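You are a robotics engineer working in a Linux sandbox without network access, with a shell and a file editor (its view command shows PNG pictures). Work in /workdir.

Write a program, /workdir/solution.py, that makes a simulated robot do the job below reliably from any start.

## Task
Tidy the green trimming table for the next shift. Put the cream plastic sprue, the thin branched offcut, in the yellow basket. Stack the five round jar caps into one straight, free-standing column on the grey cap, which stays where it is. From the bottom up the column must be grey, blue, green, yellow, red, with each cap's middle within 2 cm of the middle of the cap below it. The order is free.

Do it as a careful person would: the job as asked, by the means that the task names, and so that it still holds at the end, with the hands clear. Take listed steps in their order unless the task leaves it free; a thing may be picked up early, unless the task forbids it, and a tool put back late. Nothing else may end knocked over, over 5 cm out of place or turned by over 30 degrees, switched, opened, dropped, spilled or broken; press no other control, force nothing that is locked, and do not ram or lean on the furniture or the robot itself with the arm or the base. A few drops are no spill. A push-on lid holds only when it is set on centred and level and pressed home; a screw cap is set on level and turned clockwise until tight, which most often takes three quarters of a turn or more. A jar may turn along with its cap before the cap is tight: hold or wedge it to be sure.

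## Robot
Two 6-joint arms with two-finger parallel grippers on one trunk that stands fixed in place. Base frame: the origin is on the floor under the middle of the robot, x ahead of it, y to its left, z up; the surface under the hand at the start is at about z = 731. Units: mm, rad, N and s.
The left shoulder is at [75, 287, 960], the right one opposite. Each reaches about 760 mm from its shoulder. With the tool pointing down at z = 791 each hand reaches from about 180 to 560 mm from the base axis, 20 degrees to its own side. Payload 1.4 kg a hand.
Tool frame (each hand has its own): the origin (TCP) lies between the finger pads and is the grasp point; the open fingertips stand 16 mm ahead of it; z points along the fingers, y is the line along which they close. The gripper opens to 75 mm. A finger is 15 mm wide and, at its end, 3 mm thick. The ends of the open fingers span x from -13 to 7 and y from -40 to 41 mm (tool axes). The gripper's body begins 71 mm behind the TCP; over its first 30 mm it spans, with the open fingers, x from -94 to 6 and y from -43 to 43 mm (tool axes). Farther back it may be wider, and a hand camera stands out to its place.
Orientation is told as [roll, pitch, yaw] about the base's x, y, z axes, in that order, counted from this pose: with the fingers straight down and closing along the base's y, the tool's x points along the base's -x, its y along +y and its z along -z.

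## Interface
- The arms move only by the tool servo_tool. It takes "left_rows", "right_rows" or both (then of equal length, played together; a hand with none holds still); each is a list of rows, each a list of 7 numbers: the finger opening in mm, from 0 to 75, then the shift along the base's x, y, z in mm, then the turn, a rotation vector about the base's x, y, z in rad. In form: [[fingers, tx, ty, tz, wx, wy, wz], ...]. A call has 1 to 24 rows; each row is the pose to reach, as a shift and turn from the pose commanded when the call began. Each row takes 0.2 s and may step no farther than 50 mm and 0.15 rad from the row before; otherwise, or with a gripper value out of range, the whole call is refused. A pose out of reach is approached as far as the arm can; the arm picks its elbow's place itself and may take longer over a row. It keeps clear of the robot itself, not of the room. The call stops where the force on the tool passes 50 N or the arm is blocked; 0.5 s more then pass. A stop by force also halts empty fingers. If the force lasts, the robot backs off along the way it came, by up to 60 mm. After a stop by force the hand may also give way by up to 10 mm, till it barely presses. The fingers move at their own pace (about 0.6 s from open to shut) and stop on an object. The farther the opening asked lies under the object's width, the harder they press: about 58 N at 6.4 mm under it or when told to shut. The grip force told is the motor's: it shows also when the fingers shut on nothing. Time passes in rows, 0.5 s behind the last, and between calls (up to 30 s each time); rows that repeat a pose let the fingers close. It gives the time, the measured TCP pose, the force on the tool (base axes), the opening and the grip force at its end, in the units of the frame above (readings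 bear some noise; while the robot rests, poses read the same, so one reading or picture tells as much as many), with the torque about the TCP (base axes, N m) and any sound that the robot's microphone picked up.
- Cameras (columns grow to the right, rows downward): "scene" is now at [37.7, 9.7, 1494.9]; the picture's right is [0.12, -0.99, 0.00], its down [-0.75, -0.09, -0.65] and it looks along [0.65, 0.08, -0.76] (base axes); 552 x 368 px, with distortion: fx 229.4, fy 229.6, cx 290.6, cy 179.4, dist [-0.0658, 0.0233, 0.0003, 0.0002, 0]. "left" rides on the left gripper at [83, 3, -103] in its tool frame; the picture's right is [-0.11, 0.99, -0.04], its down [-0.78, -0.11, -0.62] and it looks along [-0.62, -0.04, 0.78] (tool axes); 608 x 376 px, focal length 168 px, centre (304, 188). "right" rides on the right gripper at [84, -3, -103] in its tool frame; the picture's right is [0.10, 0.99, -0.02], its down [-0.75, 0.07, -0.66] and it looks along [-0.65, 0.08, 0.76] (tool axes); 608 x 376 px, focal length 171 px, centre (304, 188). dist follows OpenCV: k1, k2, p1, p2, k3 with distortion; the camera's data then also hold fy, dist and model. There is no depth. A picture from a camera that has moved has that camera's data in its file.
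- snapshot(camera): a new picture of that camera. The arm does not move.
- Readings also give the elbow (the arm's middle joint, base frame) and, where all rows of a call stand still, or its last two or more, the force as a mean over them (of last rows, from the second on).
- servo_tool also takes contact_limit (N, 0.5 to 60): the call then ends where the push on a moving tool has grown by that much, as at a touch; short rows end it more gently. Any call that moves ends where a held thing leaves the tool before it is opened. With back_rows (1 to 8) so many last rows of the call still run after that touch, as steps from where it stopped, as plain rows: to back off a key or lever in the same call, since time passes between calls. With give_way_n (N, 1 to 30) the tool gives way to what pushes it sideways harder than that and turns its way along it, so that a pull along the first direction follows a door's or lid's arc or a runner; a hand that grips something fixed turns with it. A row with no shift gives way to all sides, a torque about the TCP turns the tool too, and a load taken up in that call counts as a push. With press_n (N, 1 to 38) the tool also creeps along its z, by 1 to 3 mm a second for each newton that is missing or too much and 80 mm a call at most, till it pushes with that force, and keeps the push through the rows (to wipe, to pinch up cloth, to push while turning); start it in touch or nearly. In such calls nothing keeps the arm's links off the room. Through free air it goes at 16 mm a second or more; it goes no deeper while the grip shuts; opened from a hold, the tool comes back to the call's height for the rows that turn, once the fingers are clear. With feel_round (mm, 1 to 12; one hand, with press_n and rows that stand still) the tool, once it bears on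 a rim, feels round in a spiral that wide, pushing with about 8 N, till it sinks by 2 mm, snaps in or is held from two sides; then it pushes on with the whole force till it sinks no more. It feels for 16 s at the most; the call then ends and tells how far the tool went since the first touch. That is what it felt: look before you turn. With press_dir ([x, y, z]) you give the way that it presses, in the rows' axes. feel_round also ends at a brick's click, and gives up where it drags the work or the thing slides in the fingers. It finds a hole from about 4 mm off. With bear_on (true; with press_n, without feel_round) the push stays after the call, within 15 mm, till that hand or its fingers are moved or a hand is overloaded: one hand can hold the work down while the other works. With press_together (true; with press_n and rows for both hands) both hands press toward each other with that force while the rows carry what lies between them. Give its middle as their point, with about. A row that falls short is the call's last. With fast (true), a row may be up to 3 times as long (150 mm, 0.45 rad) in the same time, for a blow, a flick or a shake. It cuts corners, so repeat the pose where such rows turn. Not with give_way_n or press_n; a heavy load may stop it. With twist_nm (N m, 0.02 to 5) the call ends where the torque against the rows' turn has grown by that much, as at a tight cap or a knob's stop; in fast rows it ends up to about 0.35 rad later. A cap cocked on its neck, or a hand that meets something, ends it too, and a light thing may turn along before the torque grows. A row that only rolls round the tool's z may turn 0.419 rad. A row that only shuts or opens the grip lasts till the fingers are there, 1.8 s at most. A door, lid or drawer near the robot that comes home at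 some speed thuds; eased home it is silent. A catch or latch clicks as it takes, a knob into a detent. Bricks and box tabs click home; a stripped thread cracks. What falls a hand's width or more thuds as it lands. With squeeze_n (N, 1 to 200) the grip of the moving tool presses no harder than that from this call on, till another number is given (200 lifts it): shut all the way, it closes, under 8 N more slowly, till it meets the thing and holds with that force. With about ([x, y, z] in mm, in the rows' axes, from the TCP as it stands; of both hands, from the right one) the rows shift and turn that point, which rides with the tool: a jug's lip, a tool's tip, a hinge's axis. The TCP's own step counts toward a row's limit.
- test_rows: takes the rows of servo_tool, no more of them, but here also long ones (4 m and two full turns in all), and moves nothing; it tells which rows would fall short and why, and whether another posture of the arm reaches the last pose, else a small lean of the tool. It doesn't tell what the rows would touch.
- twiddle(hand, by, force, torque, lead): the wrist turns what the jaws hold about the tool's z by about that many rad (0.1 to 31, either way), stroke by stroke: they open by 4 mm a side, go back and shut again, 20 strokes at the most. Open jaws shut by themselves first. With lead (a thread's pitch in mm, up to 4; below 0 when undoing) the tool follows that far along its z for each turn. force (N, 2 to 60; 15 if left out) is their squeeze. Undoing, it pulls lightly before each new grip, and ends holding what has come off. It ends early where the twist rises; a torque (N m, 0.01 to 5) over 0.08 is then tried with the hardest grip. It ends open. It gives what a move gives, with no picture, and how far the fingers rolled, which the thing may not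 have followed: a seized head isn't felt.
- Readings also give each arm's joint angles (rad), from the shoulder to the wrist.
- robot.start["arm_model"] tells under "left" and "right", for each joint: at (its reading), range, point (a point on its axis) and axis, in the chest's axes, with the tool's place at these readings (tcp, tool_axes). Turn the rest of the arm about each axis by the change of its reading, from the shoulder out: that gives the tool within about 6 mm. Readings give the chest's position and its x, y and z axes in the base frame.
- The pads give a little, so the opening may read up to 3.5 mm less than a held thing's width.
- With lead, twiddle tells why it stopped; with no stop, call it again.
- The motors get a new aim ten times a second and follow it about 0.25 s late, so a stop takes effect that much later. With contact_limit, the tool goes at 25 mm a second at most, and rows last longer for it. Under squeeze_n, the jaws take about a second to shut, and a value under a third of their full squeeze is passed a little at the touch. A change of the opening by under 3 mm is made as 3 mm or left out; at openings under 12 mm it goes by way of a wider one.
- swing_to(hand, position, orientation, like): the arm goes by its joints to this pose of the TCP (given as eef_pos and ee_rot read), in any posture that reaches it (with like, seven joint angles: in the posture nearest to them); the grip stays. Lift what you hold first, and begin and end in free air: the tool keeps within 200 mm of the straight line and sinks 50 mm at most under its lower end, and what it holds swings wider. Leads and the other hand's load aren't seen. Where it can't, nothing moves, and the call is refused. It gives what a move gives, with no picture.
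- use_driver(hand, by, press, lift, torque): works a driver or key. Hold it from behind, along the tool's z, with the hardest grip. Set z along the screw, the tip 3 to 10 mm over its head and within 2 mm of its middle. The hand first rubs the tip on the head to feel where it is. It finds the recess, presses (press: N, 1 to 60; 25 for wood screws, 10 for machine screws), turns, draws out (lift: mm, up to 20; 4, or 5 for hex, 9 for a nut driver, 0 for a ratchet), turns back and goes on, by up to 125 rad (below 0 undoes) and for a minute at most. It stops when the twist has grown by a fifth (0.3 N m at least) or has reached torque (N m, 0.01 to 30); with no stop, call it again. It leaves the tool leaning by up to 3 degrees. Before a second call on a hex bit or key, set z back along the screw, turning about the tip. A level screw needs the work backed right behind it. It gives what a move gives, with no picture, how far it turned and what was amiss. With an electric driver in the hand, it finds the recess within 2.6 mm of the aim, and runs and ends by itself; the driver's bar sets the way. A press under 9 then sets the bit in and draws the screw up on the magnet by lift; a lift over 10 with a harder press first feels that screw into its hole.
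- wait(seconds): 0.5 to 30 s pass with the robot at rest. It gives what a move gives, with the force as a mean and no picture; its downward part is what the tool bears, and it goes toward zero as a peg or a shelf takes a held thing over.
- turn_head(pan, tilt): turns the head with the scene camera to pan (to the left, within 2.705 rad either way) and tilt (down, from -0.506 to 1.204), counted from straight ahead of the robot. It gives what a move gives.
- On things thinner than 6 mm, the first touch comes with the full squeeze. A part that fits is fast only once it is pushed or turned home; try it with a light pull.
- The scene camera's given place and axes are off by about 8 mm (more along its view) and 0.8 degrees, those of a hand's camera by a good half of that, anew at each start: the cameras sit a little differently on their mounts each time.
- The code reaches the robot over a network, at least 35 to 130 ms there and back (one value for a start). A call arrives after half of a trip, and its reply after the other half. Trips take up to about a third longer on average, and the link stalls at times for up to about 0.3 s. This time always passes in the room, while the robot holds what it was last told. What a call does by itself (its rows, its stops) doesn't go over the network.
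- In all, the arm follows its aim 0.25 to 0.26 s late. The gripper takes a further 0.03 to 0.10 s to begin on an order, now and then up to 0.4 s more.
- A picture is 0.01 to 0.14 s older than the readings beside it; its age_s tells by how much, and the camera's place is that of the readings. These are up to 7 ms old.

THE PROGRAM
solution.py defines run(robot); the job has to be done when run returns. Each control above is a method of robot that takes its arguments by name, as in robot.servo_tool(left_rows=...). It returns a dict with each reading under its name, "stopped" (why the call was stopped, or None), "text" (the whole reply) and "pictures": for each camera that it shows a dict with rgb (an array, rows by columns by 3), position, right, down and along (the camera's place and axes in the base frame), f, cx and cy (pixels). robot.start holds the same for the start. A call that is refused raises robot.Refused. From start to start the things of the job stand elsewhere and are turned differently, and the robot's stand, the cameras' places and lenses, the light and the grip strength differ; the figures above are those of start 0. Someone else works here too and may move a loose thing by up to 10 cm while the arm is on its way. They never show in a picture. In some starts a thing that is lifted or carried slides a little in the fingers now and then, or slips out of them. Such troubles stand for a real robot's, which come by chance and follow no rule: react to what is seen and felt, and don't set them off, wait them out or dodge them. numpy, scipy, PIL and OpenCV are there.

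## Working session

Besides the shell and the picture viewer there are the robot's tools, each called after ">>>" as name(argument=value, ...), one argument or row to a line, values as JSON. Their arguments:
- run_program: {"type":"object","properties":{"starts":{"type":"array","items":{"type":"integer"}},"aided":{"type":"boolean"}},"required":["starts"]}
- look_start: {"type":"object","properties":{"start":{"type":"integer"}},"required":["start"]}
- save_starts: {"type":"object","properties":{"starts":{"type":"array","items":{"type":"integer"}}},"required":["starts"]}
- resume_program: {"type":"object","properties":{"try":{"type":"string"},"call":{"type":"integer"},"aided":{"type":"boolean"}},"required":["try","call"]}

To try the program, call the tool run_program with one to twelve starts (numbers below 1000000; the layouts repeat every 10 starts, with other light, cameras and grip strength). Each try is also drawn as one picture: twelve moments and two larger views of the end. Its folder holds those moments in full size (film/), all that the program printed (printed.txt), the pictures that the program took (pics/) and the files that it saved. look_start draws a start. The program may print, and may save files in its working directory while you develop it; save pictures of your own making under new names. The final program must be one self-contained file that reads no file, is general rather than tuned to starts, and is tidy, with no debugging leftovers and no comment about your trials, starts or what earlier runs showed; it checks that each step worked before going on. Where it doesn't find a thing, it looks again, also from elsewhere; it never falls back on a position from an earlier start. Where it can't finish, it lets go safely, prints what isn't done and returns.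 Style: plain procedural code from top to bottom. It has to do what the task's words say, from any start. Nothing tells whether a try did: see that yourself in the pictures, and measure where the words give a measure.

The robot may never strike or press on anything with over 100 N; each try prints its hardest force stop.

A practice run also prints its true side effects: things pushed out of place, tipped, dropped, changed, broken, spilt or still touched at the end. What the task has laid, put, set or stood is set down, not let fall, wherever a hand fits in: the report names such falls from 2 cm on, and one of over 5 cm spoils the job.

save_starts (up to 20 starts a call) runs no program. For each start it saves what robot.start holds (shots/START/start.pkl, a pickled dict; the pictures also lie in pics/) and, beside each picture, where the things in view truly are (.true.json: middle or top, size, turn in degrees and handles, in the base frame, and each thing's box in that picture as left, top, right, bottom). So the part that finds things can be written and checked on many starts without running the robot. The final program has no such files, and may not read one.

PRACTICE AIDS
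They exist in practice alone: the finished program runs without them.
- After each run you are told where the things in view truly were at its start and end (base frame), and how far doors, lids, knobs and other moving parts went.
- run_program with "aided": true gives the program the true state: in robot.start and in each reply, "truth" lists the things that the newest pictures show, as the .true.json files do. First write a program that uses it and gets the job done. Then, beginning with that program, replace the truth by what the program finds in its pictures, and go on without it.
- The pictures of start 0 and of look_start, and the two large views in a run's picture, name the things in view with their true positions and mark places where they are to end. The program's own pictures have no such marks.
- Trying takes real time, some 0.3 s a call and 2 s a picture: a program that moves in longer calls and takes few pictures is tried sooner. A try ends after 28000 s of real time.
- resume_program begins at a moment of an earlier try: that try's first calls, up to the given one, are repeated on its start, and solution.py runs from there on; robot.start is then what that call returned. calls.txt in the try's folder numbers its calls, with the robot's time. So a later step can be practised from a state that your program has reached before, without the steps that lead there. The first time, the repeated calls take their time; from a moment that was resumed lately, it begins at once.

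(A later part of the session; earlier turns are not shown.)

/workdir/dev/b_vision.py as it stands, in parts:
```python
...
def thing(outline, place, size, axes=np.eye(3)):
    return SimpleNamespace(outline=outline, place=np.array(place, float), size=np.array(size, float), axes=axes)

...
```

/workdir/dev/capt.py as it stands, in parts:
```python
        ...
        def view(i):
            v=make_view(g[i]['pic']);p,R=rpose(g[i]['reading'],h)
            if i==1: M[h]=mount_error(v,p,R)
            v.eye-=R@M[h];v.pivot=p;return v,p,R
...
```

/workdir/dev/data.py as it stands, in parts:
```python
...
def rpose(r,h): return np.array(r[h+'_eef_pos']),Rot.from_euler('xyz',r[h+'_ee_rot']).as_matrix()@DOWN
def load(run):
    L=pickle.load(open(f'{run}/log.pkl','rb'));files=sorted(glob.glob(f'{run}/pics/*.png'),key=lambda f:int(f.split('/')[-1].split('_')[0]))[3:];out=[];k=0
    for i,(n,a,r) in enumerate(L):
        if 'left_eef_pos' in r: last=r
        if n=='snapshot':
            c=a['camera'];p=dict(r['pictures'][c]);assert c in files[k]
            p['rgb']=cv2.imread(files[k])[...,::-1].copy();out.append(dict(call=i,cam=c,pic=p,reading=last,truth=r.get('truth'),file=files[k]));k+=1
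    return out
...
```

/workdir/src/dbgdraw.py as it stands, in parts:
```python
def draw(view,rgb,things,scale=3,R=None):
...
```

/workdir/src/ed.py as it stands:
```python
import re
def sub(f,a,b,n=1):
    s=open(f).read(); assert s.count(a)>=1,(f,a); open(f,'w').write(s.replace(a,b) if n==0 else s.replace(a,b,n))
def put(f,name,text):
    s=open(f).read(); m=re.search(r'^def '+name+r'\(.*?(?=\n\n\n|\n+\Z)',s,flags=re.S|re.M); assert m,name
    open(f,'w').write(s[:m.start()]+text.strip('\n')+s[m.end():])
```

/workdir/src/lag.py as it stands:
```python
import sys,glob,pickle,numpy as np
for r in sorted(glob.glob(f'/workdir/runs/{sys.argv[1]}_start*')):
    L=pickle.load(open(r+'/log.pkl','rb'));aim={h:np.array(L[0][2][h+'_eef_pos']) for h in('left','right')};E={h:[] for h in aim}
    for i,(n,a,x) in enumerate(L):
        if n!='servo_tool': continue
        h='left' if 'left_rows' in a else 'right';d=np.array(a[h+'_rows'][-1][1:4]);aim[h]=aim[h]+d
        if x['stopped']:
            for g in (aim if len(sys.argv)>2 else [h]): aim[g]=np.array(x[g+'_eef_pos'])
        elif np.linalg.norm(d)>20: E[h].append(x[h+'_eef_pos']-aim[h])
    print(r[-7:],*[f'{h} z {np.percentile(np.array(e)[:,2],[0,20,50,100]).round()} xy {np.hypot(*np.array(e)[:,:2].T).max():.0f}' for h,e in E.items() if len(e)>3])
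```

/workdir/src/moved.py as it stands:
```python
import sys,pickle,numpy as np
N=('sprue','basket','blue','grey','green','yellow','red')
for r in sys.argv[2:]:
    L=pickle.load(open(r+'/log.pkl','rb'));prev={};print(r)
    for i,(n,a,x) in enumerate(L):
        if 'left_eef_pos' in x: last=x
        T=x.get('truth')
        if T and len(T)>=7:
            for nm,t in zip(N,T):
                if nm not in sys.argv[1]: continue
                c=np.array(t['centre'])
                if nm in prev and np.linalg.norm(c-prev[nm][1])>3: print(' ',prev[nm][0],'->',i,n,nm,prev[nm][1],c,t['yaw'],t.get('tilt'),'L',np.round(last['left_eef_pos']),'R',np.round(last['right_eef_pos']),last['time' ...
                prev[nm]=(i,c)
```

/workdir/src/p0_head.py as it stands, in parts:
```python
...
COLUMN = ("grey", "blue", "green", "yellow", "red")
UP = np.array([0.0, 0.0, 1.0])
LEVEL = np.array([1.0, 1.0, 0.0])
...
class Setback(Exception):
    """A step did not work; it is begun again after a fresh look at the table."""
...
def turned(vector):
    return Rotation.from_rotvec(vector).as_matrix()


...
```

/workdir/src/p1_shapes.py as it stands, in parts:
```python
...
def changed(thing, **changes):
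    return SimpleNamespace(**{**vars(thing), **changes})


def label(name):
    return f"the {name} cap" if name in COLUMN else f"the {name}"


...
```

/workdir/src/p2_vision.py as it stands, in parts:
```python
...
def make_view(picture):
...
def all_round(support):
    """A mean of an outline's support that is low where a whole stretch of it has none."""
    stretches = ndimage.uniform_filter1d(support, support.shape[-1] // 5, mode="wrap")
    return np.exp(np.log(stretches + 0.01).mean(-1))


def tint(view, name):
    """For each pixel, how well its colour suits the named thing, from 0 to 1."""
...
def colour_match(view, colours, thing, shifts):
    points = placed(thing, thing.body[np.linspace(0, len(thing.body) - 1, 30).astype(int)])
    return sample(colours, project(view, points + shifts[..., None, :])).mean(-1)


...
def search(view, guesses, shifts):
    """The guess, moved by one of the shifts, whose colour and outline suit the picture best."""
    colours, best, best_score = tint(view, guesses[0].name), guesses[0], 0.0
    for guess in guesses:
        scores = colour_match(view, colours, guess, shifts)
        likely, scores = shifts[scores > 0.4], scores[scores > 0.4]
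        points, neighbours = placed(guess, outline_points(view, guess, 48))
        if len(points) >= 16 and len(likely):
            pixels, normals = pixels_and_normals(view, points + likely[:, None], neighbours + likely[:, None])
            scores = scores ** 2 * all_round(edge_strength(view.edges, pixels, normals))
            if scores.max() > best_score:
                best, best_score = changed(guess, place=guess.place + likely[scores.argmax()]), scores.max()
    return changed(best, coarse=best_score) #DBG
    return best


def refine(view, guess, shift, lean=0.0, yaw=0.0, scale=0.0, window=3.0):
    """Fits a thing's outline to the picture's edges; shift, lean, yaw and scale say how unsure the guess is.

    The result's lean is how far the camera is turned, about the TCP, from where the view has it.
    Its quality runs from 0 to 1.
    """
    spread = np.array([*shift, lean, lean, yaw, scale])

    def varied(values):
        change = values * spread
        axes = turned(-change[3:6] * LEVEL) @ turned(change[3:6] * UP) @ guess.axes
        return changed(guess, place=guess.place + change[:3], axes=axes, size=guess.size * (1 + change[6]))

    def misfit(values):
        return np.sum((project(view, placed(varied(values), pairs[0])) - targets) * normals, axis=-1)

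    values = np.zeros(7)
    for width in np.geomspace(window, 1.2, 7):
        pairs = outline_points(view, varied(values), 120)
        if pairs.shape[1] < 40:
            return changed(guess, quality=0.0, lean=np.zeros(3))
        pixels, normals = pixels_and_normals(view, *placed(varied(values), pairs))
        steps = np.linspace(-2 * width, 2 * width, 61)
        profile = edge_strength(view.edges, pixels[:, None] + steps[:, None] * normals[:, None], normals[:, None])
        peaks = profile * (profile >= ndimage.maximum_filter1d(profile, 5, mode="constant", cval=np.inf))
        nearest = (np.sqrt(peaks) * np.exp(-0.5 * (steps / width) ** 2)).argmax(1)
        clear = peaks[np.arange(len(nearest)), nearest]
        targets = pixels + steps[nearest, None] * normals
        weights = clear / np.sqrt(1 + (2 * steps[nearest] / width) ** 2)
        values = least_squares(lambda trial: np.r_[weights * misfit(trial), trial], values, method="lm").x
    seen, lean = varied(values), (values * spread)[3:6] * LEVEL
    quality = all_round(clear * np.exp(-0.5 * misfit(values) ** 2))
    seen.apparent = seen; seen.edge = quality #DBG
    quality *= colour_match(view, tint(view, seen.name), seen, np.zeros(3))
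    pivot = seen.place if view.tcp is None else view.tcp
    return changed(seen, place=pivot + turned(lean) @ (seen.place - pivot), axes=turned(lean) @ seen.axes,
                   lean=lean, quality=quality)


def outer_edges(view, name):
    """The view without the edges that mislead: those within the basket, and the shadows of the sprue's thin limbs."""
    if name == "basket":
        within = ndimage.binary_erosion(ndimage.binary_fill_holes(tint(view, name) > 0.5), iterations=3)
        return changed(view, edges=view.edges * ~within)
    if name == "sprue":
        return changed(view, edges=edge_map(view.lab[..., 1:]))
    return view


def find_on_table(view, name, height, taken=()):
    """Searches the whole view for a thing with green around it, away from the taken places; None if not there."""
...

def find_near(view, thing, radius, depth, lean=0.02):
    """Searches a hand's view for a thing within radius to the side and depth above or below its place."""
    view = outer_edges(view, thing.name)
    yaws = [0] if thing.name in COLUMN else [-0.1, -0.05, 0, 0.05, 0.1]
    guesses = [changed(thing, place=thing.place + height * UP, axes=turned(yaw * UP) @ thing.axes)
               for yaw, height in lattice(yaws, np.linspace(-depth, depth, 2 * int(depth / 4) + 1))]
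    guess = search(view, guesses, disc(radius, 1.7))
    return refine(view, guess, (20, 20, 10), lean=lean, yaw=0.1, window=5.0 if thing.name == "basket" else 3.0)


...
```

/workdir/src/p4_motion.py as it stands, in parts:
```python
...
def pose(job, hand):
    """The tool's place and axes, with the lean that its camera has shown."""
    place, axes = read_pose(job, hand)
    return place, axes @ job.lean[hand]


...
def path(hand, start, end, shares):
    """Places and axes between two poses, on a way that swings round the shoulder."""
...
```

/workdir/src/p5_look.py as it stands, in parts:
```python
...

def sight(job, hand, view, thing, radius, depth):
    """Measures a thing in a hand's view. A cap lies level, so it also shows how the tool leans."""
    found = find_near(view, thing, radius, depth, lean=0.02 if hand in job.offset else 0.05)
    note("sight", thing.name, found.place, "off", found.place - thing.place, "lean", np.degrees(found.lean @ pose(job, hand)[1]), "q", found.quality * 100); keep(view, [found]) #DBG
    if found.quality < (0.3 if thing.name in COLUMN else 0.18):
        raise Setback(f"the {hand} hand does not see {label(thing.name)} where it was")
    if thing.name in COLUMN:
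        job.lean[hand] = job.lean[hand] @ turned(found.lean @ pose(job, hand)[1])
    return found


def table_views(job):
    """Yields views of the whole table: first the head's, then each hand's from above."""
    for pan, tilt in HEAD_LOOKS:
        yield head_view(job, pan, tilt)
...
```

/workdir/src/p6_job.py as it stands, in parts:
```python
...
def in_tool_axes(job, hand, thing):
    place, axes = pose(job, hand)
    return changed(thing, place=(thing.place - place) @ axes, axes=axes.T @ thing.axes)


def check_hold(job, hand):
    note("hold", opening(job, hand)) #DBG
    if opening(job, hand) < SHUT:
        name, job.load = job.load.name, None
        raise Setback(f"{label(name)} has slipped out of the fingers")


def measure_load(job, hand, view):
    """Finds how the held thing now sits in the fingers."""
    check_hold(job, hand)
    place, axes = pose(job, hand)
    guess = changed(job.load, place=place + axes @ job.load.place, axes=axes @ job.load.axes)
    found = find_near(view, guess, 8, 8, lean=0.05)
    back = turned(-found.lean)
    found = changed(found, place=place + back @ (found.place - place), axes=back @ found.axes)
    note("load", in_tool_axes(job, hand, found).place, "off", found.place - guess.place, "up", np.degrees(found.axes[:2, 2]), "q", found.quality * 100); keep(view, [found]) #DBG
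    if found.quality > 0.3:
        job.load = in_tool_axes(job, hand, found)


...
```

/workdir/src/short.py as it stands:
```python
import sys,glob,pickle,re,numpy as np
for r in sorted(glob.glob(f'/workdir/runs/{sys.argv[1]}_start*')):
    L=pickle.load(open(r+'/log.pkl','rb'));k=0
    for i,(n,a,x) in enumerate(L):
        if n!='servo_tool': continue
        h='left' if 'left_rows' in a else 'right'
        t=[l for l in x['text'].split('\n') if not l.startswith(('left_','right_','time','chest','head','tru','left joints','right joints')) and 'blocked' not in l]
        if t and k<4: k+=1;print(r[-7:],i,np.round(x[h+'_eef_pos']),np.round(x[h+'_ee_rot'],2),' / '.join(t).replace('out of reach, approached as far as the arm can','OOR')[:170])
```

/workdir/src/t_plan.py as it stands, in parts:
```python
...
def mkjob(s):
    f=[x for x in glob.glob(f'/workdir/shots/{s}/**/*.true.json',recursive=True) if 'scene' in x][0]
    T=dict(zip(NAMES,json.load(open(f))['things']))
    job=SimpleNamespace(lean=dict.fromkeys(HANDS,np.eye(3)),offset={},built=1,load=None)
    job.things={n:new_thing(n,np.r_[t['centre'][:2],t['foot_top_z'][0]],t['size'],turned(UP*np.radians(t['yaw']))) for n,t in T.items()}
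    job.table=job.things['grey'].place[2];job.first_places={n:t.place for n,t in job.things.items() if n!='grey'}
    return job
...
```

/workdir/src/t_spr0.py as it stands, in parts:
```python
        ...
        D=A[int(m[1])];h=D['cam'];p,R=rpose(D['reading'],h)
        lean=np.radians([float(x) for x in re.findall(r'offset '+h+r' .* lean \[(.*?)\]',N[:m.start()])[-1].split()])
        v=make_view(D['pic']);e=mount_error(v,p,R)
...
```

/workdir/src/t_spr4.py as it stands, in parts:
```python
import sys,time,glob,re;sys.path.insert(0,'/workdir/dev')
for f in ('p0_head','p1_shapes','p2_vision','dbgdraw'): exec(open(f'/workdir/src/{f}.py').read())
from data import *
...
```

>>> run_program(
  starts=[17,18,19,23,28,32,35,37],
  aided=true,
)

```text
start 17: the program ran to its end; ended at 362 s after 238 calls; force stops 0; side effects: none; picture: runs/012_start17/film.png
truly, at the start (base frame, mm): sprue middle [478.0, -283.0, 754.0], turned 125.0 degrees; runner basket middle [717.0, -58.0, 758.0], turned -134.0 degrees; jar closure middle [570.0, 99.0, 740.0], turned -160.0 degrees; jar closure middle [458.0, -2.0, 740.0], turned 90.0 degrees; jar closure middle [408.0, -84.0, 740.0], turned 169.0 degrees; jar closure middle [296.0, -233.0, 740.0], turned -37.0 degrees; jar closure middle [442.0, -193.0, 740.0], turned 172.0 degrees; work sheet clipboard middle [599.0, -493.0, 1030.0], turned -141.0 degrees; first piece clipboard middle [410.0, -648.0, 1031.0], turned -141.0 degrees
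truly, at the end (base frame, mm): sprue middle [692.0, -79.0, 757.0], turned 136.0 degrees; runner basket middle [717.0, -58.0, 758.0], turned -134.0 degrees; jar closure middle [456.0, -2.0, 757.0], turned -176.0 degrees; jar closure middle [458.0, -2.0, 740.0], turned 90.0 degrees; jar closure middle [456.0, -2.0, 774.0], turned -180.0 degrees; jar closure middle [455.0, -3.0, 792.0], turned -8.0 degrees; jar closure middle [454.0, -4.0, 809.0], turned -167.0 degrees; first piece clipboard middle [410.0, -648.0, 1031.0], turned -141.0 degrees; table two lamp switch middle [291.0, -693.0, 791.0], turned to 0.0 degrees (shut 0.0, open 90.0); work sheet clipboard middle [599.0, -493.0, 1030.0], turned -141.0 degrees
truly, parts that move: table two lamp switch turns from 0 (shut) to 90 (open) degrees: 0 at the start, 0 to 0 on the way, 0 at the end

start 18: the program ran to its end; ended at 375 s after 238 calls; force stops 0; side effects: none; picture: runs/012_start18/film.png
truly, at the start (base frame, mm): sprue middle [564.0, -85.0, 726.0], turned 150.0 degrees; runner basket middle [692.0, 64.0, 731.0], turned 156.0 degrees; jar closure middle [501.0, 178.0, 711.0], turned 76.0 degrees; jar closure middle [478.0, 30.0, 711.0], turned -39.0 degrees; jar closure middle [364.0, 60.0, 711.0], turned 46.0 degrees; jar closure middle [315.0, -14.0, 711.0], turned 103.0 degrees; jar closure middle [408.0, -189.0, 711.0], turned -108.0 degrees; work sheet clipboard middle [648.0, -347.0, 989.0], turned -129.0 degrees
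truly, at the end (base frame, mm): sprue middle [670.0, 82.0, 729.0], turned 166.0 degrees; runner basket middle [692.0, 64.0, 731.0], turned 156.0 degrees; jar closure middle [479.0, 28.0, 727.0], turned 59.0 degrees; jar closure middle [478.0, 30.0, 711.0], turned -39.0 degrees; jar closure middle [480.0, 26.0, 744.0], turned 51.0 degrees; jar closure middle [482.0, 25.0, 760.0], turned 120.0 degrees; jar closure middle [479.0, 23.0, 777.0], turned -88.0 degrees; table two lamp switch middle [387.0, -601.0, 760.0], turned to 0.0 degrees (shut 0.0, open 90.0); first piece clipboard middle [494.0, -534.0, 989.0], turned -129.0 degrees; work sheet clipboard middle [648.0, -347.0, 989.0], turned -129.0 degrees
truly, parts that move: table two lamp switch turns from 0 (shut) to 90 (open) degrees: 0 at the start, 0 to 0 on the way, 0 at the end

start 19: the program ran to its end; ended at 388 s after 242 calls; force stops 0; side effects: none; picture: runs/012_start19/film.png
truly, at the start (base frame, mm): sprue middle [583.0, -203.0, 753.0], turned 16.0 degrees; runner basket middle [709.0, -16.0, 760.0], turned 105.0 degrees; jar closure middle [565.0, 119.0, 740.0], turned 112.0 degrees; jar closure middle [422.0, 42.0, 740.0], turned 64.0 degrees; jar closure middle [422.0, -152.0, 740.0], turned 124.0 degrees; jar closure middle [402.0, -45.0, 740.0], turned 56.0 degrees; jar closure middle [266.0, -198.0, 740.0], turned 168.0 degrees; work sheet clipboard middle [584.0, -482.0, 1031.0], turned -142.0 degrees
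truly, at the end (base frame, mm): sprue middle [733.0, -50.0, 756.0], turned 17.0 degrees; runner basket middle [709.0, -16.0, 760.0], turned 105.0 degrees; jar closure middle [422.0, 40.0, 757.0], turned 92.0 degrees; jar closure middle [423.0, 42.0, 739.0], turned 63.0 degrees; jar closure middle [424.0, 36.0, 774.0], turned 145.0 degrees; jar closure middle [424.0, 36.0, 791.0], turned 61.0 degrees; jar closure middle [421.0, 40.0, 809.0], turned -161.0 degrees; first piece clipboard middle [385.0, -639.0, 1031.0], turned -142.0 degrees; table two lamp switch middle [260.0, -682.0, 791.0], turned to 0.0 degrees (shut 0.0, open 90.0); work sheet clipboard middle [584.0, -482.0, 1031.0], turned -142.0 degrees
truly, parts that move: table two lamp switch turns from 0 (shut) to 90 (open) degrees: 0 at the start, 0 to 0 on the way, 0 at the end

start 23: the program ran to its end; ended at 386 s after 243 calls; force stops 0; side effects: none; picture: runs/012_start23/film.png
truly, at the start (base frame, mm): sprue middle [474.0, -56.0, 744.0], turned 61.0 degrees; runner basket middle [695.0, -11.0, 751.0], turned -33.0 degrees; jar closure middle [542.0, 157.0, 731.0], turned 75.0 degrees; jar closure middle [487.0, 95.0, 731.0], turned 72.0 degrees; jar closure middle [358.0, -21.0, 731.0], turned 161.0 degrees; jar closure middle [346.0, -96.0, 731.0], turned -21.0 degrees; jar closure middle [441.0, -209.0, 731.0], turned -49.0 degrees
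truly, at the end (base frame, mm): sprue middle [658.0, 8.0, 747.0], turned 66.0 degrees; runner basket middle [695.0, -11.0, 751.0], turned -33.0 degrees; jar closure middle [488.0, 98.0, 747.0], turned 79.0 degrees; jar closure middle [487.0, 95.0, 731.0], turned 72.0 degrees; jar closure middle [487.0, 99.0, 765.0], turned -177.0 degrees; jar closure middle [491.0, 100.0, 782.0], turned 7.0 degrees; jar closure middle [494.0, 102.0, 799.0], turned -20.0 degrees; table two lamp switch middle [441.0, -647.0, 781.0], turned to 0.0 degrees (shut 0.0, open 90.0); first piece clipboard middle [550.0, -577.0, 1018.0], turned -129.0 degrees; work sheet clipboard middle [707.0, -382.0, 1018.0], turned -129.0 degrees
truly, parts that move: table two lamp switch turns from 0 (shut) to 90 (open) degrees: 0 at the start, 0 to 0 on the way, 0 at the end
Looking again: the left hand does not see the blue cap where it was

start 28: the program ran to its end; ended at 366 s after 239 calls; force stops 0; side effects: none; picture: runs/012_start28/film.png
truly, at the start (base frame, mm): sprue middle [564.0, -86.0, 726.0], turned 150.0 degrees; runner basket middle [692.0, 63.0, 731.0], turned 156.0 degrees; jar closure middle [501.0, 178.0, 711.0], turned 76.0 degrees; jar closure middle [478.0, 30.0, 711.0], turned -39.0 degrees; jar closure middle [364.0, 59.0, 711.0], turned 46.0 degrees; jar closure middle [315.0, -15.0, 711.0], turned 103.0 degrees; jar closure middle [408.0, -189.0, 711.0], turned -108.0 degrees; work sheet clipboard middle [648.0, -347.0, 989.0], turned -129.0 degrees; first piece clipboard middle [494.0, -534.0, 989.0], turned -129.0 degrees
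truly, at the end (base frame, mm): sprue middle [674.0, 79.0, 729.0], turned 169.0 degrees; runner basket middle [692.0, 63.0, 731.0], turned 156.0 degrees; jar closure middle [478.0, 31.0, 727.0], turned 60.0 degrees; jar closure middle [478.0, 29.0, 711.0], turned -39.0 degrees; jar closure middle [478.0, 34.0, 744.0], turned 52.0 degrees; jar closure middle [478.0, 34.0, 760.0], turned 125.0 degrees; jar closure middle [475.0, 33.0, 777.0], turned -88.0 degrees; table two lamp switch middle [387.0, -601.0, 760.0], turned to 0.0 degrees (shut 0.0, open 90.0); first piece clipboard middle [494.0, -534.0, 989.0], turned -129.0 degrees; work sheet clipboard middle [648.0, -347.0, 989.0], turned -129.0 degrees
truly, parts that move: table two lamp switch turns from 0 (shut) to 90 (open) degrees: 0 at the start, 0 to 0 on the way, 0 at the end

start 32: the program ran to its end; ended at 357 s after 241 calls; force stops 0; side effects: none; picture: runs/012_start32/film.png
truly, at the start (base frame, mm): sprue middle [579.0, -69.0, 794.0], turned -68.0 degrees; runner basket middle [791.0, 105.0, 797.0], turned 40.0 degrees; jar closure middle [584.0, 273.0, 779.0], turned -165.0 degrees; jar closure middle [508.0, 114.0, 779.0], turned 110.0 degrees; jar closure middle [453.0, 185.0, 779.0], turned -64.0 degrees; jar closure middle [267.0, -41.0, 779.0], turned -37.0 degrees; jar closure middle [417.0, -70.0, 779.0], turned 158.0 degrees
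truly, at the end (base frame, mm): sprue middle [751.0, 88.0, 797.0], turned -50.0 degrees; runner basket middle [791.0, 105.0, 797.0], turned 40.0 degrees; jar closure middle [506.0, 114.0, 797.0], turned 175.0 degrees; jar closure middle [507.0, 114.0, 779.0], turned 110.0 degrees; jar closure middle [504.0, 114.0, 815.0], turned -70.0 degrees; jar closure middle [504.0, 115.0, 833.0], turned 9.0 degrees; jar closure middle [501.0, 117.0, 851.0], turned -173.0 degrees; table two lamp switch middle [420.0, -571.0, 832.0], turned to 0.0 degrees (shut 0.0, open 90.0); first piece clipboard middle [529.0, -503.0, 1082.0], turned -131.0 degrees; work sheet clipboard middle [690.0, -315.0, 1082.0], turned -131.0 degrees
truly, parts that move: table two lamp switch turns from 0 (shut) to 90 (open) degrees: 0 at the start, 0 to 0 on the way, 0 at the end
Looking again: the left hand does not see the red cap where it was

start 35: the program ran to its end; ended at 353 s after 235 calls; force stops 0; side effects: none; picture: runs/012_start35/film.png
truly, at the start (base frame, mm): sprue middle [486.0, 7.0, 734.0], turned -91.0 degrees; runner basket middle [522.0, 247.0, 740.0], turned 45.0 degrees; jar closure middle [270.0, 1.0, 720.0], turned -175.0 degrees; jar closure middle [306.0, 86.0, 720.0], turned -26.0 degrees; jar closure middle [363.0, -24.0, 720.0], turned 37.0 degrees; jar closure middle [404.0, -253.0, 720.0], turned 112.0 degrees; jar closure middle [305.0, -122.0, 720.0], turned 2.0 degrees; work sheet clipboard middle [780.0, -189.0, 1005.0], turned -89.0 degrees
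truly, at the end (base frame, mm): sprue middle [503.0, 228.0, 737.0], turned -66.0 degrees; runner basket middle [522.0, 247.0, 740.0], turned 45.0 degrees; jar closure middle [308.0, 85.0, 737.0], turned 168.0 degrees; jar closure middle [306.0, 86.0, 720.0], turned -26.0 degrees; jar closure middle [310.0, 83.0, 754.0], turned 51.0 degrees; jar closure middle [312.0, 81.0, 771.0], turned 162.0 degrees; jar closure middle [313.0, 83.0, 788.0], turned 9.0 degrees

start 37: the program ran to its end; ended at 367 s after 240 calls; force stops 0; side effects: none; picture: runs/012_start37/film.png
truly, at the start (base frame, mm): sprue middle [478.0, -283.0, 754.0], turned 125.0 degrees; runner basket middle [717.0, -58.0, 758.0], turned -134.0 degrees; jar closure middle [570.0, 99.0, 740.0], turned -160.0 degrees; jar closure middle [458.0, -2.0, 740.0], turned 90.0 degrees; jar closure middle [408.0, -84.0, 740.0], turned 169.0 degrees; jar closure middle [296.0, -233.0, 740.0], turned -37.0 degrees; jar closure middle [442.0, -193.0, 740.0], turned 172.0 degrees; work sheet clipboard middle [599.0, -493.0, 1030.0], turned -141.0 degrees
truly, at the end (base frame, mm): sprue middle [699.0, -75.0, 757.0], turned 142.0 degrees; runner basket middle [717.0, -58.0, 758.0], turned -134.0 degrees; jar closure middle [457.0, -2.0, 757.0], turned -175.0 degrees; jar closure middle [458.0, -2.0, 740.0], turned 90.0 degrees; jar closure middle [456.0, 0.0, 774.0], turned -180.0 degrees; jar closure middle [456.0, 0.0, 792.0], turned -7.0 degrees; jar closure middle [453.0, -2.0, 809.0], turned -166.0 degrees; first piece clipboard middle [410.0, -648.0, 1031.0], turned -141.0 degrees; table two lamp switch middle [291.0, -693.0, 791.0], turned to 0.0 degrees (shut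 0.0, open 90.0); work sheet clipboard middle [599.0, -493.0, 1030.0], turned -141.0 degrees
truly, parts that move: table two lamp switch turns from 0 (shut) to 90 (open) degrees: 0 at the start, 0 to 0 on the way, 0 at the end
```

```bash
cd /workdir/src && python res.py 012; python short.py 012; python lag.py 012; cd ../runs; for r in 012*; do echo $r $(grep -h '] column' $r/notes.txt | awk '{print $3":"$5}' | uniq) / $(grep -h 'in basket' $r/notes.txt | awk '{print $4}'|sort -n | head -1) / $(grep -h 'sight sprue' $r/notes.txt | head -2 | sed -E 's/.*(off[^]]*\]).*(q.*)/\1 \2/') $(grep -h '] load' $r/notes.txt | head -1| sed -E 's/.*(off[^]]*\]).*(q.*)/\1 \2/') / $(grep -h '] lift' $r/notes.txt | awk '{print $3}'); done; cd ../src; python moved.py red ../runs/012_start32 ../runs/010_start22 ../runs/010_start24 | grep -A1 runs | grep -v '^--'; python moved.py blue ../runs/012_start23 ../runs/010_start28 | grep -A1 runs;  python moved.py green ../runs/010_start23 | head -2
```

```text
012_start17 offs [2 0 1 1] dz [17 17 18 17] tot 4 grey 0 bask 0 spr [-25 -21  -1] seat 1 2 1 1 | gap 22 inside 26 fall 5  
012_start18 offs [2 2 2 4] dz [16 17 16 17] tot 7 grey 0 bask 0 spr [-22  18  -2] seat 2 2 3 2 | gap 30 inside 31 fall 1  
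012_start19 offs [2 4 0 5] dz [18 17 17 18] tot 3 grey 1 bask 0 spr [ 24 -34  -4] seat 3 6 1 1 | gap 22 inside 31 fall 8  
012_start23 offs [3 1 4 4] dz [16 18 17 17] tot 10 grey 0 bask 0 spr [-37  19  -4] seat 0 1 3 2 | gap 20 inside 31 fall 5 [66] SETBACK the left hand does not see the blue cap where i 
012_start28 offs [2 3 0 3] dz [16 17 16 17] tot 5 grey 1 bask 0 spr [-18  16  -2] seat 1 1 2 2 | gap 30 inside 30 fall 1  
012_start32 offs [1 2 1 4] dz [18 18 18 18] tot 7 grey 1 bask 0 spr [-40 -17   0] seat 1 1 1 1 | gap 19 inside 22 fall 21 [10] SETBACK the left hand does not see the red cap where it 
012_start35 offs [2 3 3 2] dz [17 17 17 17] tot 8 grey 0 bask 0 spr [-19 -19  -3] seat 1 1 2 1 | gap 22 inside 28 fall 1  
012_start37 offs [1 2 0 4] dz [17 17 18 17] tot 5 grey 0 bask 0 spr [-18 -17  -1] seat 0 1 2 2 | gap 21 inside 25 fall 3  
start17 left z [-14. -10.  -1.   5.] xy 6 right z [-15.  -7.   0.  11.] xy 4
start18 left z [-17. -10.  -1.  13.] xy 6 right z [-11.  -4.   0.   5.] xy 4
start19 left z [-12.  -9.  -1.   8.] xy 6 right z [-15.  -9.   0.   9.] xy 5
start23 left z [-13.  -9.  -1.   7.] xy 5 right z [-17.  -7.   0.   9.] xy 6
start28 left z [-15.  -9.  -1.   9.] xy 6 right z [-11.  -5.  -0.   5.] xy 4
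start32 left z [-18.  -9.   0.   8.] xy 6
start35 left z [-11.  -7.  -1.   7.] xy 4 right z [-9. -8. -1.  5.] xy 5
start37 left z [-13. -10.  -1.   6.] xy 5 right z [-14.  -7.  -0.   6.] xy 4
012_start17 1:0.0 2:2.3 3:2.2 4:2.9 5:2.7 / 13.9 / off [-5.6 -6.7 7.7] q 65.9 off [1.5 -1.9 -1.4] q 65.0 off [0.9 0.1 -1.9] q 45.6 / 18 24 6 12 24 18 6 24 18 24
012_start18 1:0.0 2:2.1 3:6.0 4:8.7 5:5.9 / 9.5 / off [-15.6 -3.2 19.5] q 53.8 off [-0.3 -0.4 0.3] q 51.6 off [2.8 -0.0 -2.5] q 46.5 / 24 36 30 6 18 12 18 12 18
012_start19 1:0.0 2:1.7 3:8.4 4:7.0 5:3.0 / 10.1 / off [-1.7 -3.8 3.0] q 57.2 off [-0.7 -1.1 0.6] q 54.1 off [0.6 0.0 -0.5] q 27.7 / 36 18 12 12 42 24 36 6 24
012_start23 1:0.0 2:2.7 3:5.0 4:5.2 5:8.9 / 14.0 / off [-3.9 5.1 9.2] q 57.8 off [0.1 -0.3 -0.6] q 56.1 off [-0.4 -0.9 0.5] q 33.0 / 48 24 72 12 6 24 6 12
012_start28 1:0.0 2:2.3 3:6.0 4:5.3 4:4.9 5:4.5 / 9.4 / off [-3.3 16.8 8.5] q 60.1 off [2.3 2.2 -0.6] q 58.9 off [2.3 -1.4 -2.1] q 27.0 / 24 48 24 6 24 18 18 12 18
012_start32 1:0.0 2:3.7 3:4.0 4:3.0 5:5.0 / 9.0 / off [-3.0 1.1 -0.0] q 61.1 off [0.6 -0.1 0.0] q 59.1 off [-4.4 1.6 2.1] q 20.6 / 30 18 6 24 6 24 6 18
012_start35 1:0.0 2:3.8 3:7.2 4:6.0 5:6.6 / 13.4 / off [7.6 4.5 2.5] q 66.7 off [0.8 2.6 0.1] q 65.7 off [-1.4 -0.2 1.3] q 49.1 / 18 66 18 12 12 24 12 12 18
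012_start37 1:0.0 2:1.5 3:2.4 4:3.4 5:4.8 / 13.0 / off [-2.5 -1.5 3.4] q 66.1 off [0.5 -1.0 0.5] q 66.1 off [-1.3 -1.2 -0.9] q 40.1 / 18 18 6 12 30 18 6 24 18 24
../runs/012_start32
  8 -> 9 servo_tool red [417. -70. 779.] [ 369. -132.  779.] 156.0 0 L [412. -62. 833.] R [ 290. -379.  884.] 22.5
../runs/010_start22
  8 -> 9 servo_tool red [417. -70. 779.] [453. -22. 779.] 159.0 0 L [414. -65. 837.] R [ 229. -376. 1000.] 20.1
../runs/010_start24
  8 -> 9 servo_tool red [376. -99. 742.] [ 354. -148.  742.] 51.0 0 L [ 369. -105.  808.] R [ 232. -384. 1000.] 19.1
../runs/012_start23
  64 -> 65 servo_tool blue [542. 157. 731.] [578. 118. 731.] 75.0 0 L [540. 150. 793.] R [ 292. -380.  877.] 118.8
--
../runs/010_start28
  9 -> 10 servo_tool blue [501. 178. 711.] [442. 141. 711.] 78.0 0 L [511. 176. 772.] R [ 218. -367. 1002.] 19.6
../runs/010_start23
  125 -> 126 servo_tool green [358. -21. 731.] [384.  25. 731.] 160.0 0 L [348. -12. 813.] R [ 230. -377.  998.] 218.6
```

```bash
cd /workdir/src && cat > slides.py <<'E'
import sys,glob,pickle,re,numpy as np
from scipy.spatial.transform import Rotation as Rot
N=('sprue','basket','blue','grey','green','yellow','red')
for r in sorted(sum([glob.glob(f'/workdir/runs/{a}_start*') for a in sys.argv[1:]],[])):
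    L=pickle.load(open(r+'/log.pkl','rb'));held=None
    for i,(n,a,x) in enumerate(L):
        if n!='servo_tool' or not x.get('truth'): continue
        h='left' if 'left_rows' in a else 'right';p=np.array(x[h+'_eef_pos']);R=Rot.from_euler('xyz',x[h+'_ee_rot']).as_matrix()
        if a[h+'_rows'][0][0]!=0: held=None;continue
        C=np.array([t['centre'] for t in x['truth'][:7]])
        if held is None: k=np.linalg.norm(C-p,axis=1).argmin();held=[k,None,0,i]
        k=held[0];rel=(C[k]-p)@R;t=x['truth'][k]['tilt']
        if held[1] is not None and (np.linalg.norm(rel-held[1])>3.5 and np.linalg.norm(a[h+'_rows'][-1][1:4])<80 or np.linalg.norm(rel-held[1])>9 or k and abs(t-held[2])>2): print(r[-11:],held[3],i,N[k],(rel-held[1]).round(),held[2],t,x[h+'_opening'])
        held[1:3]=rel,t
E
python slides.py 009 010 012; python - <<'E'
import cv2,glob,re,numpy as np
ims=[]
for r in sorted(glob.glob('/workdir/runs/012*')):
    N=[l for l in open(r+'/notes.txt') if re.match(r'\[\d+\] (sight|load)',l)];k=[' load ' in l for l in N].index(True)
    ims.append(cv2.imread(r+'/fits.png')[k//10*180:k//10*180+180,k%10*180:k%10*180+180])
cv2.imwrite('/workdir/dev/m1.png',cv2.resize(np.vstack([np.hstack(ims[:4]),np.hstack(ims[4:])]),None,fx=1.6,fy=1.6,interpolation=cv2.INTER_CUBIC))
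E
```

```text
009_start13 164 166 yellow [ 7. -7.  1.] 2 1 44.6
009_start13 203 205 red [-8. -6.  3.] 1 1 44.8
009_start13 203 209 red [ 2. -3. -2.] 1 2 44.8
009_start14 33 35 sprue [ 5. -9.  0.] 2 2 5.5
009_start14 33 40 sprue [-6.  0. -2.] 13 13 5.2
009_start16 33 35 sprue [  7. -10.  -1.] 2 1 6.3
009_start16 33 37 sprue [-7.  0.  2.] 1 4 6.3
009_start16 140 142 yellow [ 7. -8.  1.] 2 1 44.8
010_start18 80 82 sprue [ 6. -8. -0.] 2 1 6.4
010_start23 183 185 yellow [ 7. -7.  1.] 2 1 44.5
010_start23 220 222 red [-8. -7.  3.] 2 1 44.5
010_start23 220 224 red [-3.  3.  1.] 1 1 44.5
010_start26 34 36 sprue [ 7. -9. -1.] 2 1 6.6
010_start26 147 149 yellow [  8. -10.   1.] 2 1 44.7
010_start28 89 91 sprue [ 5. -8. -1.] 1 1 6.2
010_start28 120 122 sprue [ 6. -9. -1.] 2 1 5.7
010_start28 120 127 sprue [-1.  4. -0.] 2 2 5.7
010_start28 156 159 sprue [-1. -5.  1.] 2 3 5.1
010_start28 156 163 sprue [-4.  7.  2.] 18 18 5.1
012_start17 170 176 green [-31.   3. -50.] 1 0 43.5
012_start17 170 178 green [ 4. -0.  8.] 0 0 43.5
012_start17 170 179 green [7. 1. 6.] 0 0 43.5
012_start17 170 181 green [3. 0. 3.] 0 0 43.5
012_start17 170 182 green [2. 0. 3.] 0 0 43.5
012_start18 37 40 sprue [ 5. -8. -1.] 2 0 6.4
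012_start23 33 40 sprue [-7.  3.  5.] 0 6 5.8
012_start23 176 179 yellow [ 7. -7.  1.] 2 1 44.5
012_start23 217 220 red [-8. -7.  1.] 1 1 44.5
```

View /workdir/dev/m1.png

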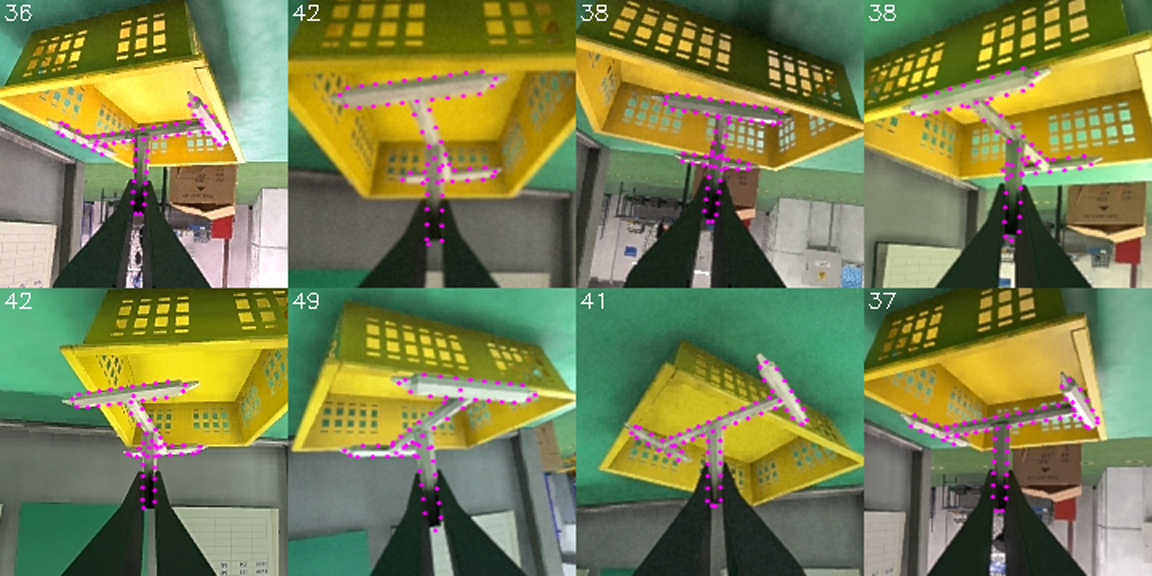

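```bash
cd /workdir/src && python - <<'E'
from ed import *
sub('p2_vision.py','''def refine(view, guess, shift, lean=0.0, yaw=0.0, scale=0.0, window=3.0):
    """Fits a thing's outline to the picture's edges; shift, lean, yaw and scale say how unsure the guess is.

    The result's lean is how far the camera is turned, about the TCP, from where the view has it.
    Its quality runs from 0 to 1.
    """''','''def refine(view, guess, shift, lean=0.0, yaw=0.0, scale=0.0, window=3.0):
    """Fits a thing's outline to the picture's edges, and rates the fit with a quality from 0 to 1.

    shift, lean, yaw and scale say how unsure the guess is.
    """''')
sub('p2_vision.py','''        axes = turned(-change[3:6] * LEVEL) @ turned(change[3:6] * UP) @ guess.axes
        return changed(guess, place=guess.place + change[:3], axes=axes, size=guess.size * (1 + change[6]))''','''        return changed(guess, place=guess.place + change[:3], axes=turned(change[3:6]) @ guess.axes,
                       size=guess.size * (1 + change[6]))''')
sub('p2_vision.py','quality=0.0, lean=np.zeros(3))','quality=0.0)')
s=open('p2_vision.py').read();a=s.index('    seen, lean = varied(values)');b=s.index('\n\n\ndef outer_edges')
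open('p2_vision.py','w').write(s[:a]+'''    found = varied(values)
    support = all_round(clear * np.exp(-0.5 * misfit(values) ** 2))
    return changed(found, quality=support * colour_match(view, tint(view, found.name), found, np.zeros(3)))'''+s[b:])
sub('p2_vision.py','''    return changed(best, coarse=best_score) #DBG
''','')
sub('p2_vision.py','''def find_near(view, thing, radius, depth, lean=0.02):
    """Searches a hand's view for a thing within radius to the side and depth above or below its place."""''','''def find_near(view, thing, radius, depth, lean):
    """Searches a hand's view within radius beside and depth above or below a thing's place; None if not there."""''')
sub('p2_vision.py','''    return refine(view, guess, (20, 20, 10), lean=lean, yaw=0.1, window=5.0 if thing.name == "basket" else 3.0)
''','''    found = refine(view, guess, (20, 20, 10), lean=lean, yaw=0.1, window=5.0 if thing.name == "basket" else 3.0)
    note("sight", thing.name, found.place, "off", found.place - thing.place, "lean", np.degrees(found.axes[:2, 2]), "q", found.quality * 100); keep(view, [found]) #DBG
    return found if found.quality > (0.3 if thing.name in COLUMN else 0.18) else None
''')
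put('p5_look.py','sight','''
def sight(job, hand, view, thing, radius, depth):
    """Measures a thing in a hand's view. Unless it plainly lies askew, a lean that it shows is the tool's."""
    calibrated = hand in job.offset
    found = find_near(view, thing, radius, depth, lean=0.02 if calibrated else 0.05)
    if found is None:
        raise Setback(f"the {hand} hand does not see {label(thing.name)} where it was")
    lean = np.cross(found.axes[:, 2], UP)
    if np.linalg.norm(lean) > (0.08 if calibrated else 0.18):
        return found
    if thing.name in COLUMN:
        job.lean[hand] = job.lean[hand] @ turned(lean @ pose(job, hand)[1])
    return changed(found, place=view.tcp + turned(lean) @ (found.place - view.tcp), axes=turned(lean) @ found.axes)
''')
put('p6_job.py','measure_load','''
def measure_load(job, hand, view):
    """Finds how the held thing now sits in the fingers."""
    check_hold(job, hand)
    place, axes = pose(job, hand)
    guess = changed(job.load, place=place + axes @ job.load.place, axes=axes @ job.load.axes)
    found = find_near(view, guess, 10, 8, lean=0.05)
    if found:
        job.load = in_tool_axes(job, hand, found)
    note("load", job.load.place) #DBG
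''')
E
sh build.sh; cd ../runs; cat 009*/notes.txt 01[02]*/notes.txt | grep -E 'sight (blue|grey|green|yellow|red)' | sed -E 's/.*lean \[([^]]*)\].*/\1/' | awk '{print int(sqrt($1*$1+$2*$2+$3*$3))}' | sort -n | uniq -c | tr '\n' ';'; cd ../src; cat > t_b2.py <<'E'
import sys,time,glob,re;sys.path.insert(0,'/workdir/dev')
for f in ('p0_head','p1_shapes','p2_vision','dbgdraw'): exec(open(f'/workdir/src/{f}.py').read())
from data import *
def note(*a): pass
ims=[]
def keep(v,t): ims.append(cv2.resize(draw(v,v.rgb,t,1),None,fx=.7,fy=.7,interpolation=cv2.INTER_AREA));print(r[-7:],(t[0].place-g.place).round(),np.degrees(t[0].axes[:2,2]).round(1),round(t[0].quality,2))
for r in sorted(glob.glob('/workdir/runs/012_start*')):
    A=load(r);N=open(r+'/notes.txt').read()
    m=re.search(r'\[(\d+)\] sight basket \[(.*?)\]',N)
    D=[d for d in A if d['call']>int(m[1])][0];h=D['cam'];p,R=rpose(D['reading'],h)
    lean=np.radians([float(x) for x in re.findall(r'offset '+h+r' .* lean \[(.*?)\]',N[:m.start()])[-1].split()])
    e=np.array(re.search(r'mount \[(.*?)\]',N)[1].split(),float);v=make_view(D['pic']);Lw=R@turned(lean)@R.T
    v=changed(v,eye=p+Lw@(v.eye-R@e-p),axes=v.axes@Lw.T,tcp=p,rgb=D['pic']['rgb'])
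    g=find_on_table(make_view(A[0]['pic']),'basket',A[0]['truth'][0]['foot_top_z'][0]);g.place=np.array(m[2].split(),float)
    find_near(v,g,14,8,.02)
cv2.imwrite('/workdir/dev/m1.png',np.vstack([np.hstack(ims[:4]),np.hstack(ims[4:])]))
E
python t_b2.py
```

```text
979 ../solution.py
    666 0;     96 1;     13 2;start17 [10.  3.  1.] [ 0.1 -0.7] 0.47
start18 [ 6. -4.  4.] [-2.4  0.6] 0.6
start19 [-1. -3.  7.] [ 0.3 -0.3] 0.43
start23 [15. -2.  6.] [-1.9  1. ] 0.54
start28 [ 4. -1.  1.] [ 0.1 -0.5] 0.61
start32 [-2. -2.  0.] [ 0.2 -0.6] 0.64
start35 [ 1. -1.  0.] [-0.8 -0.4] 0.73
start37 [ 2. -3.  2.] [0.7 1.1] 0.57
```

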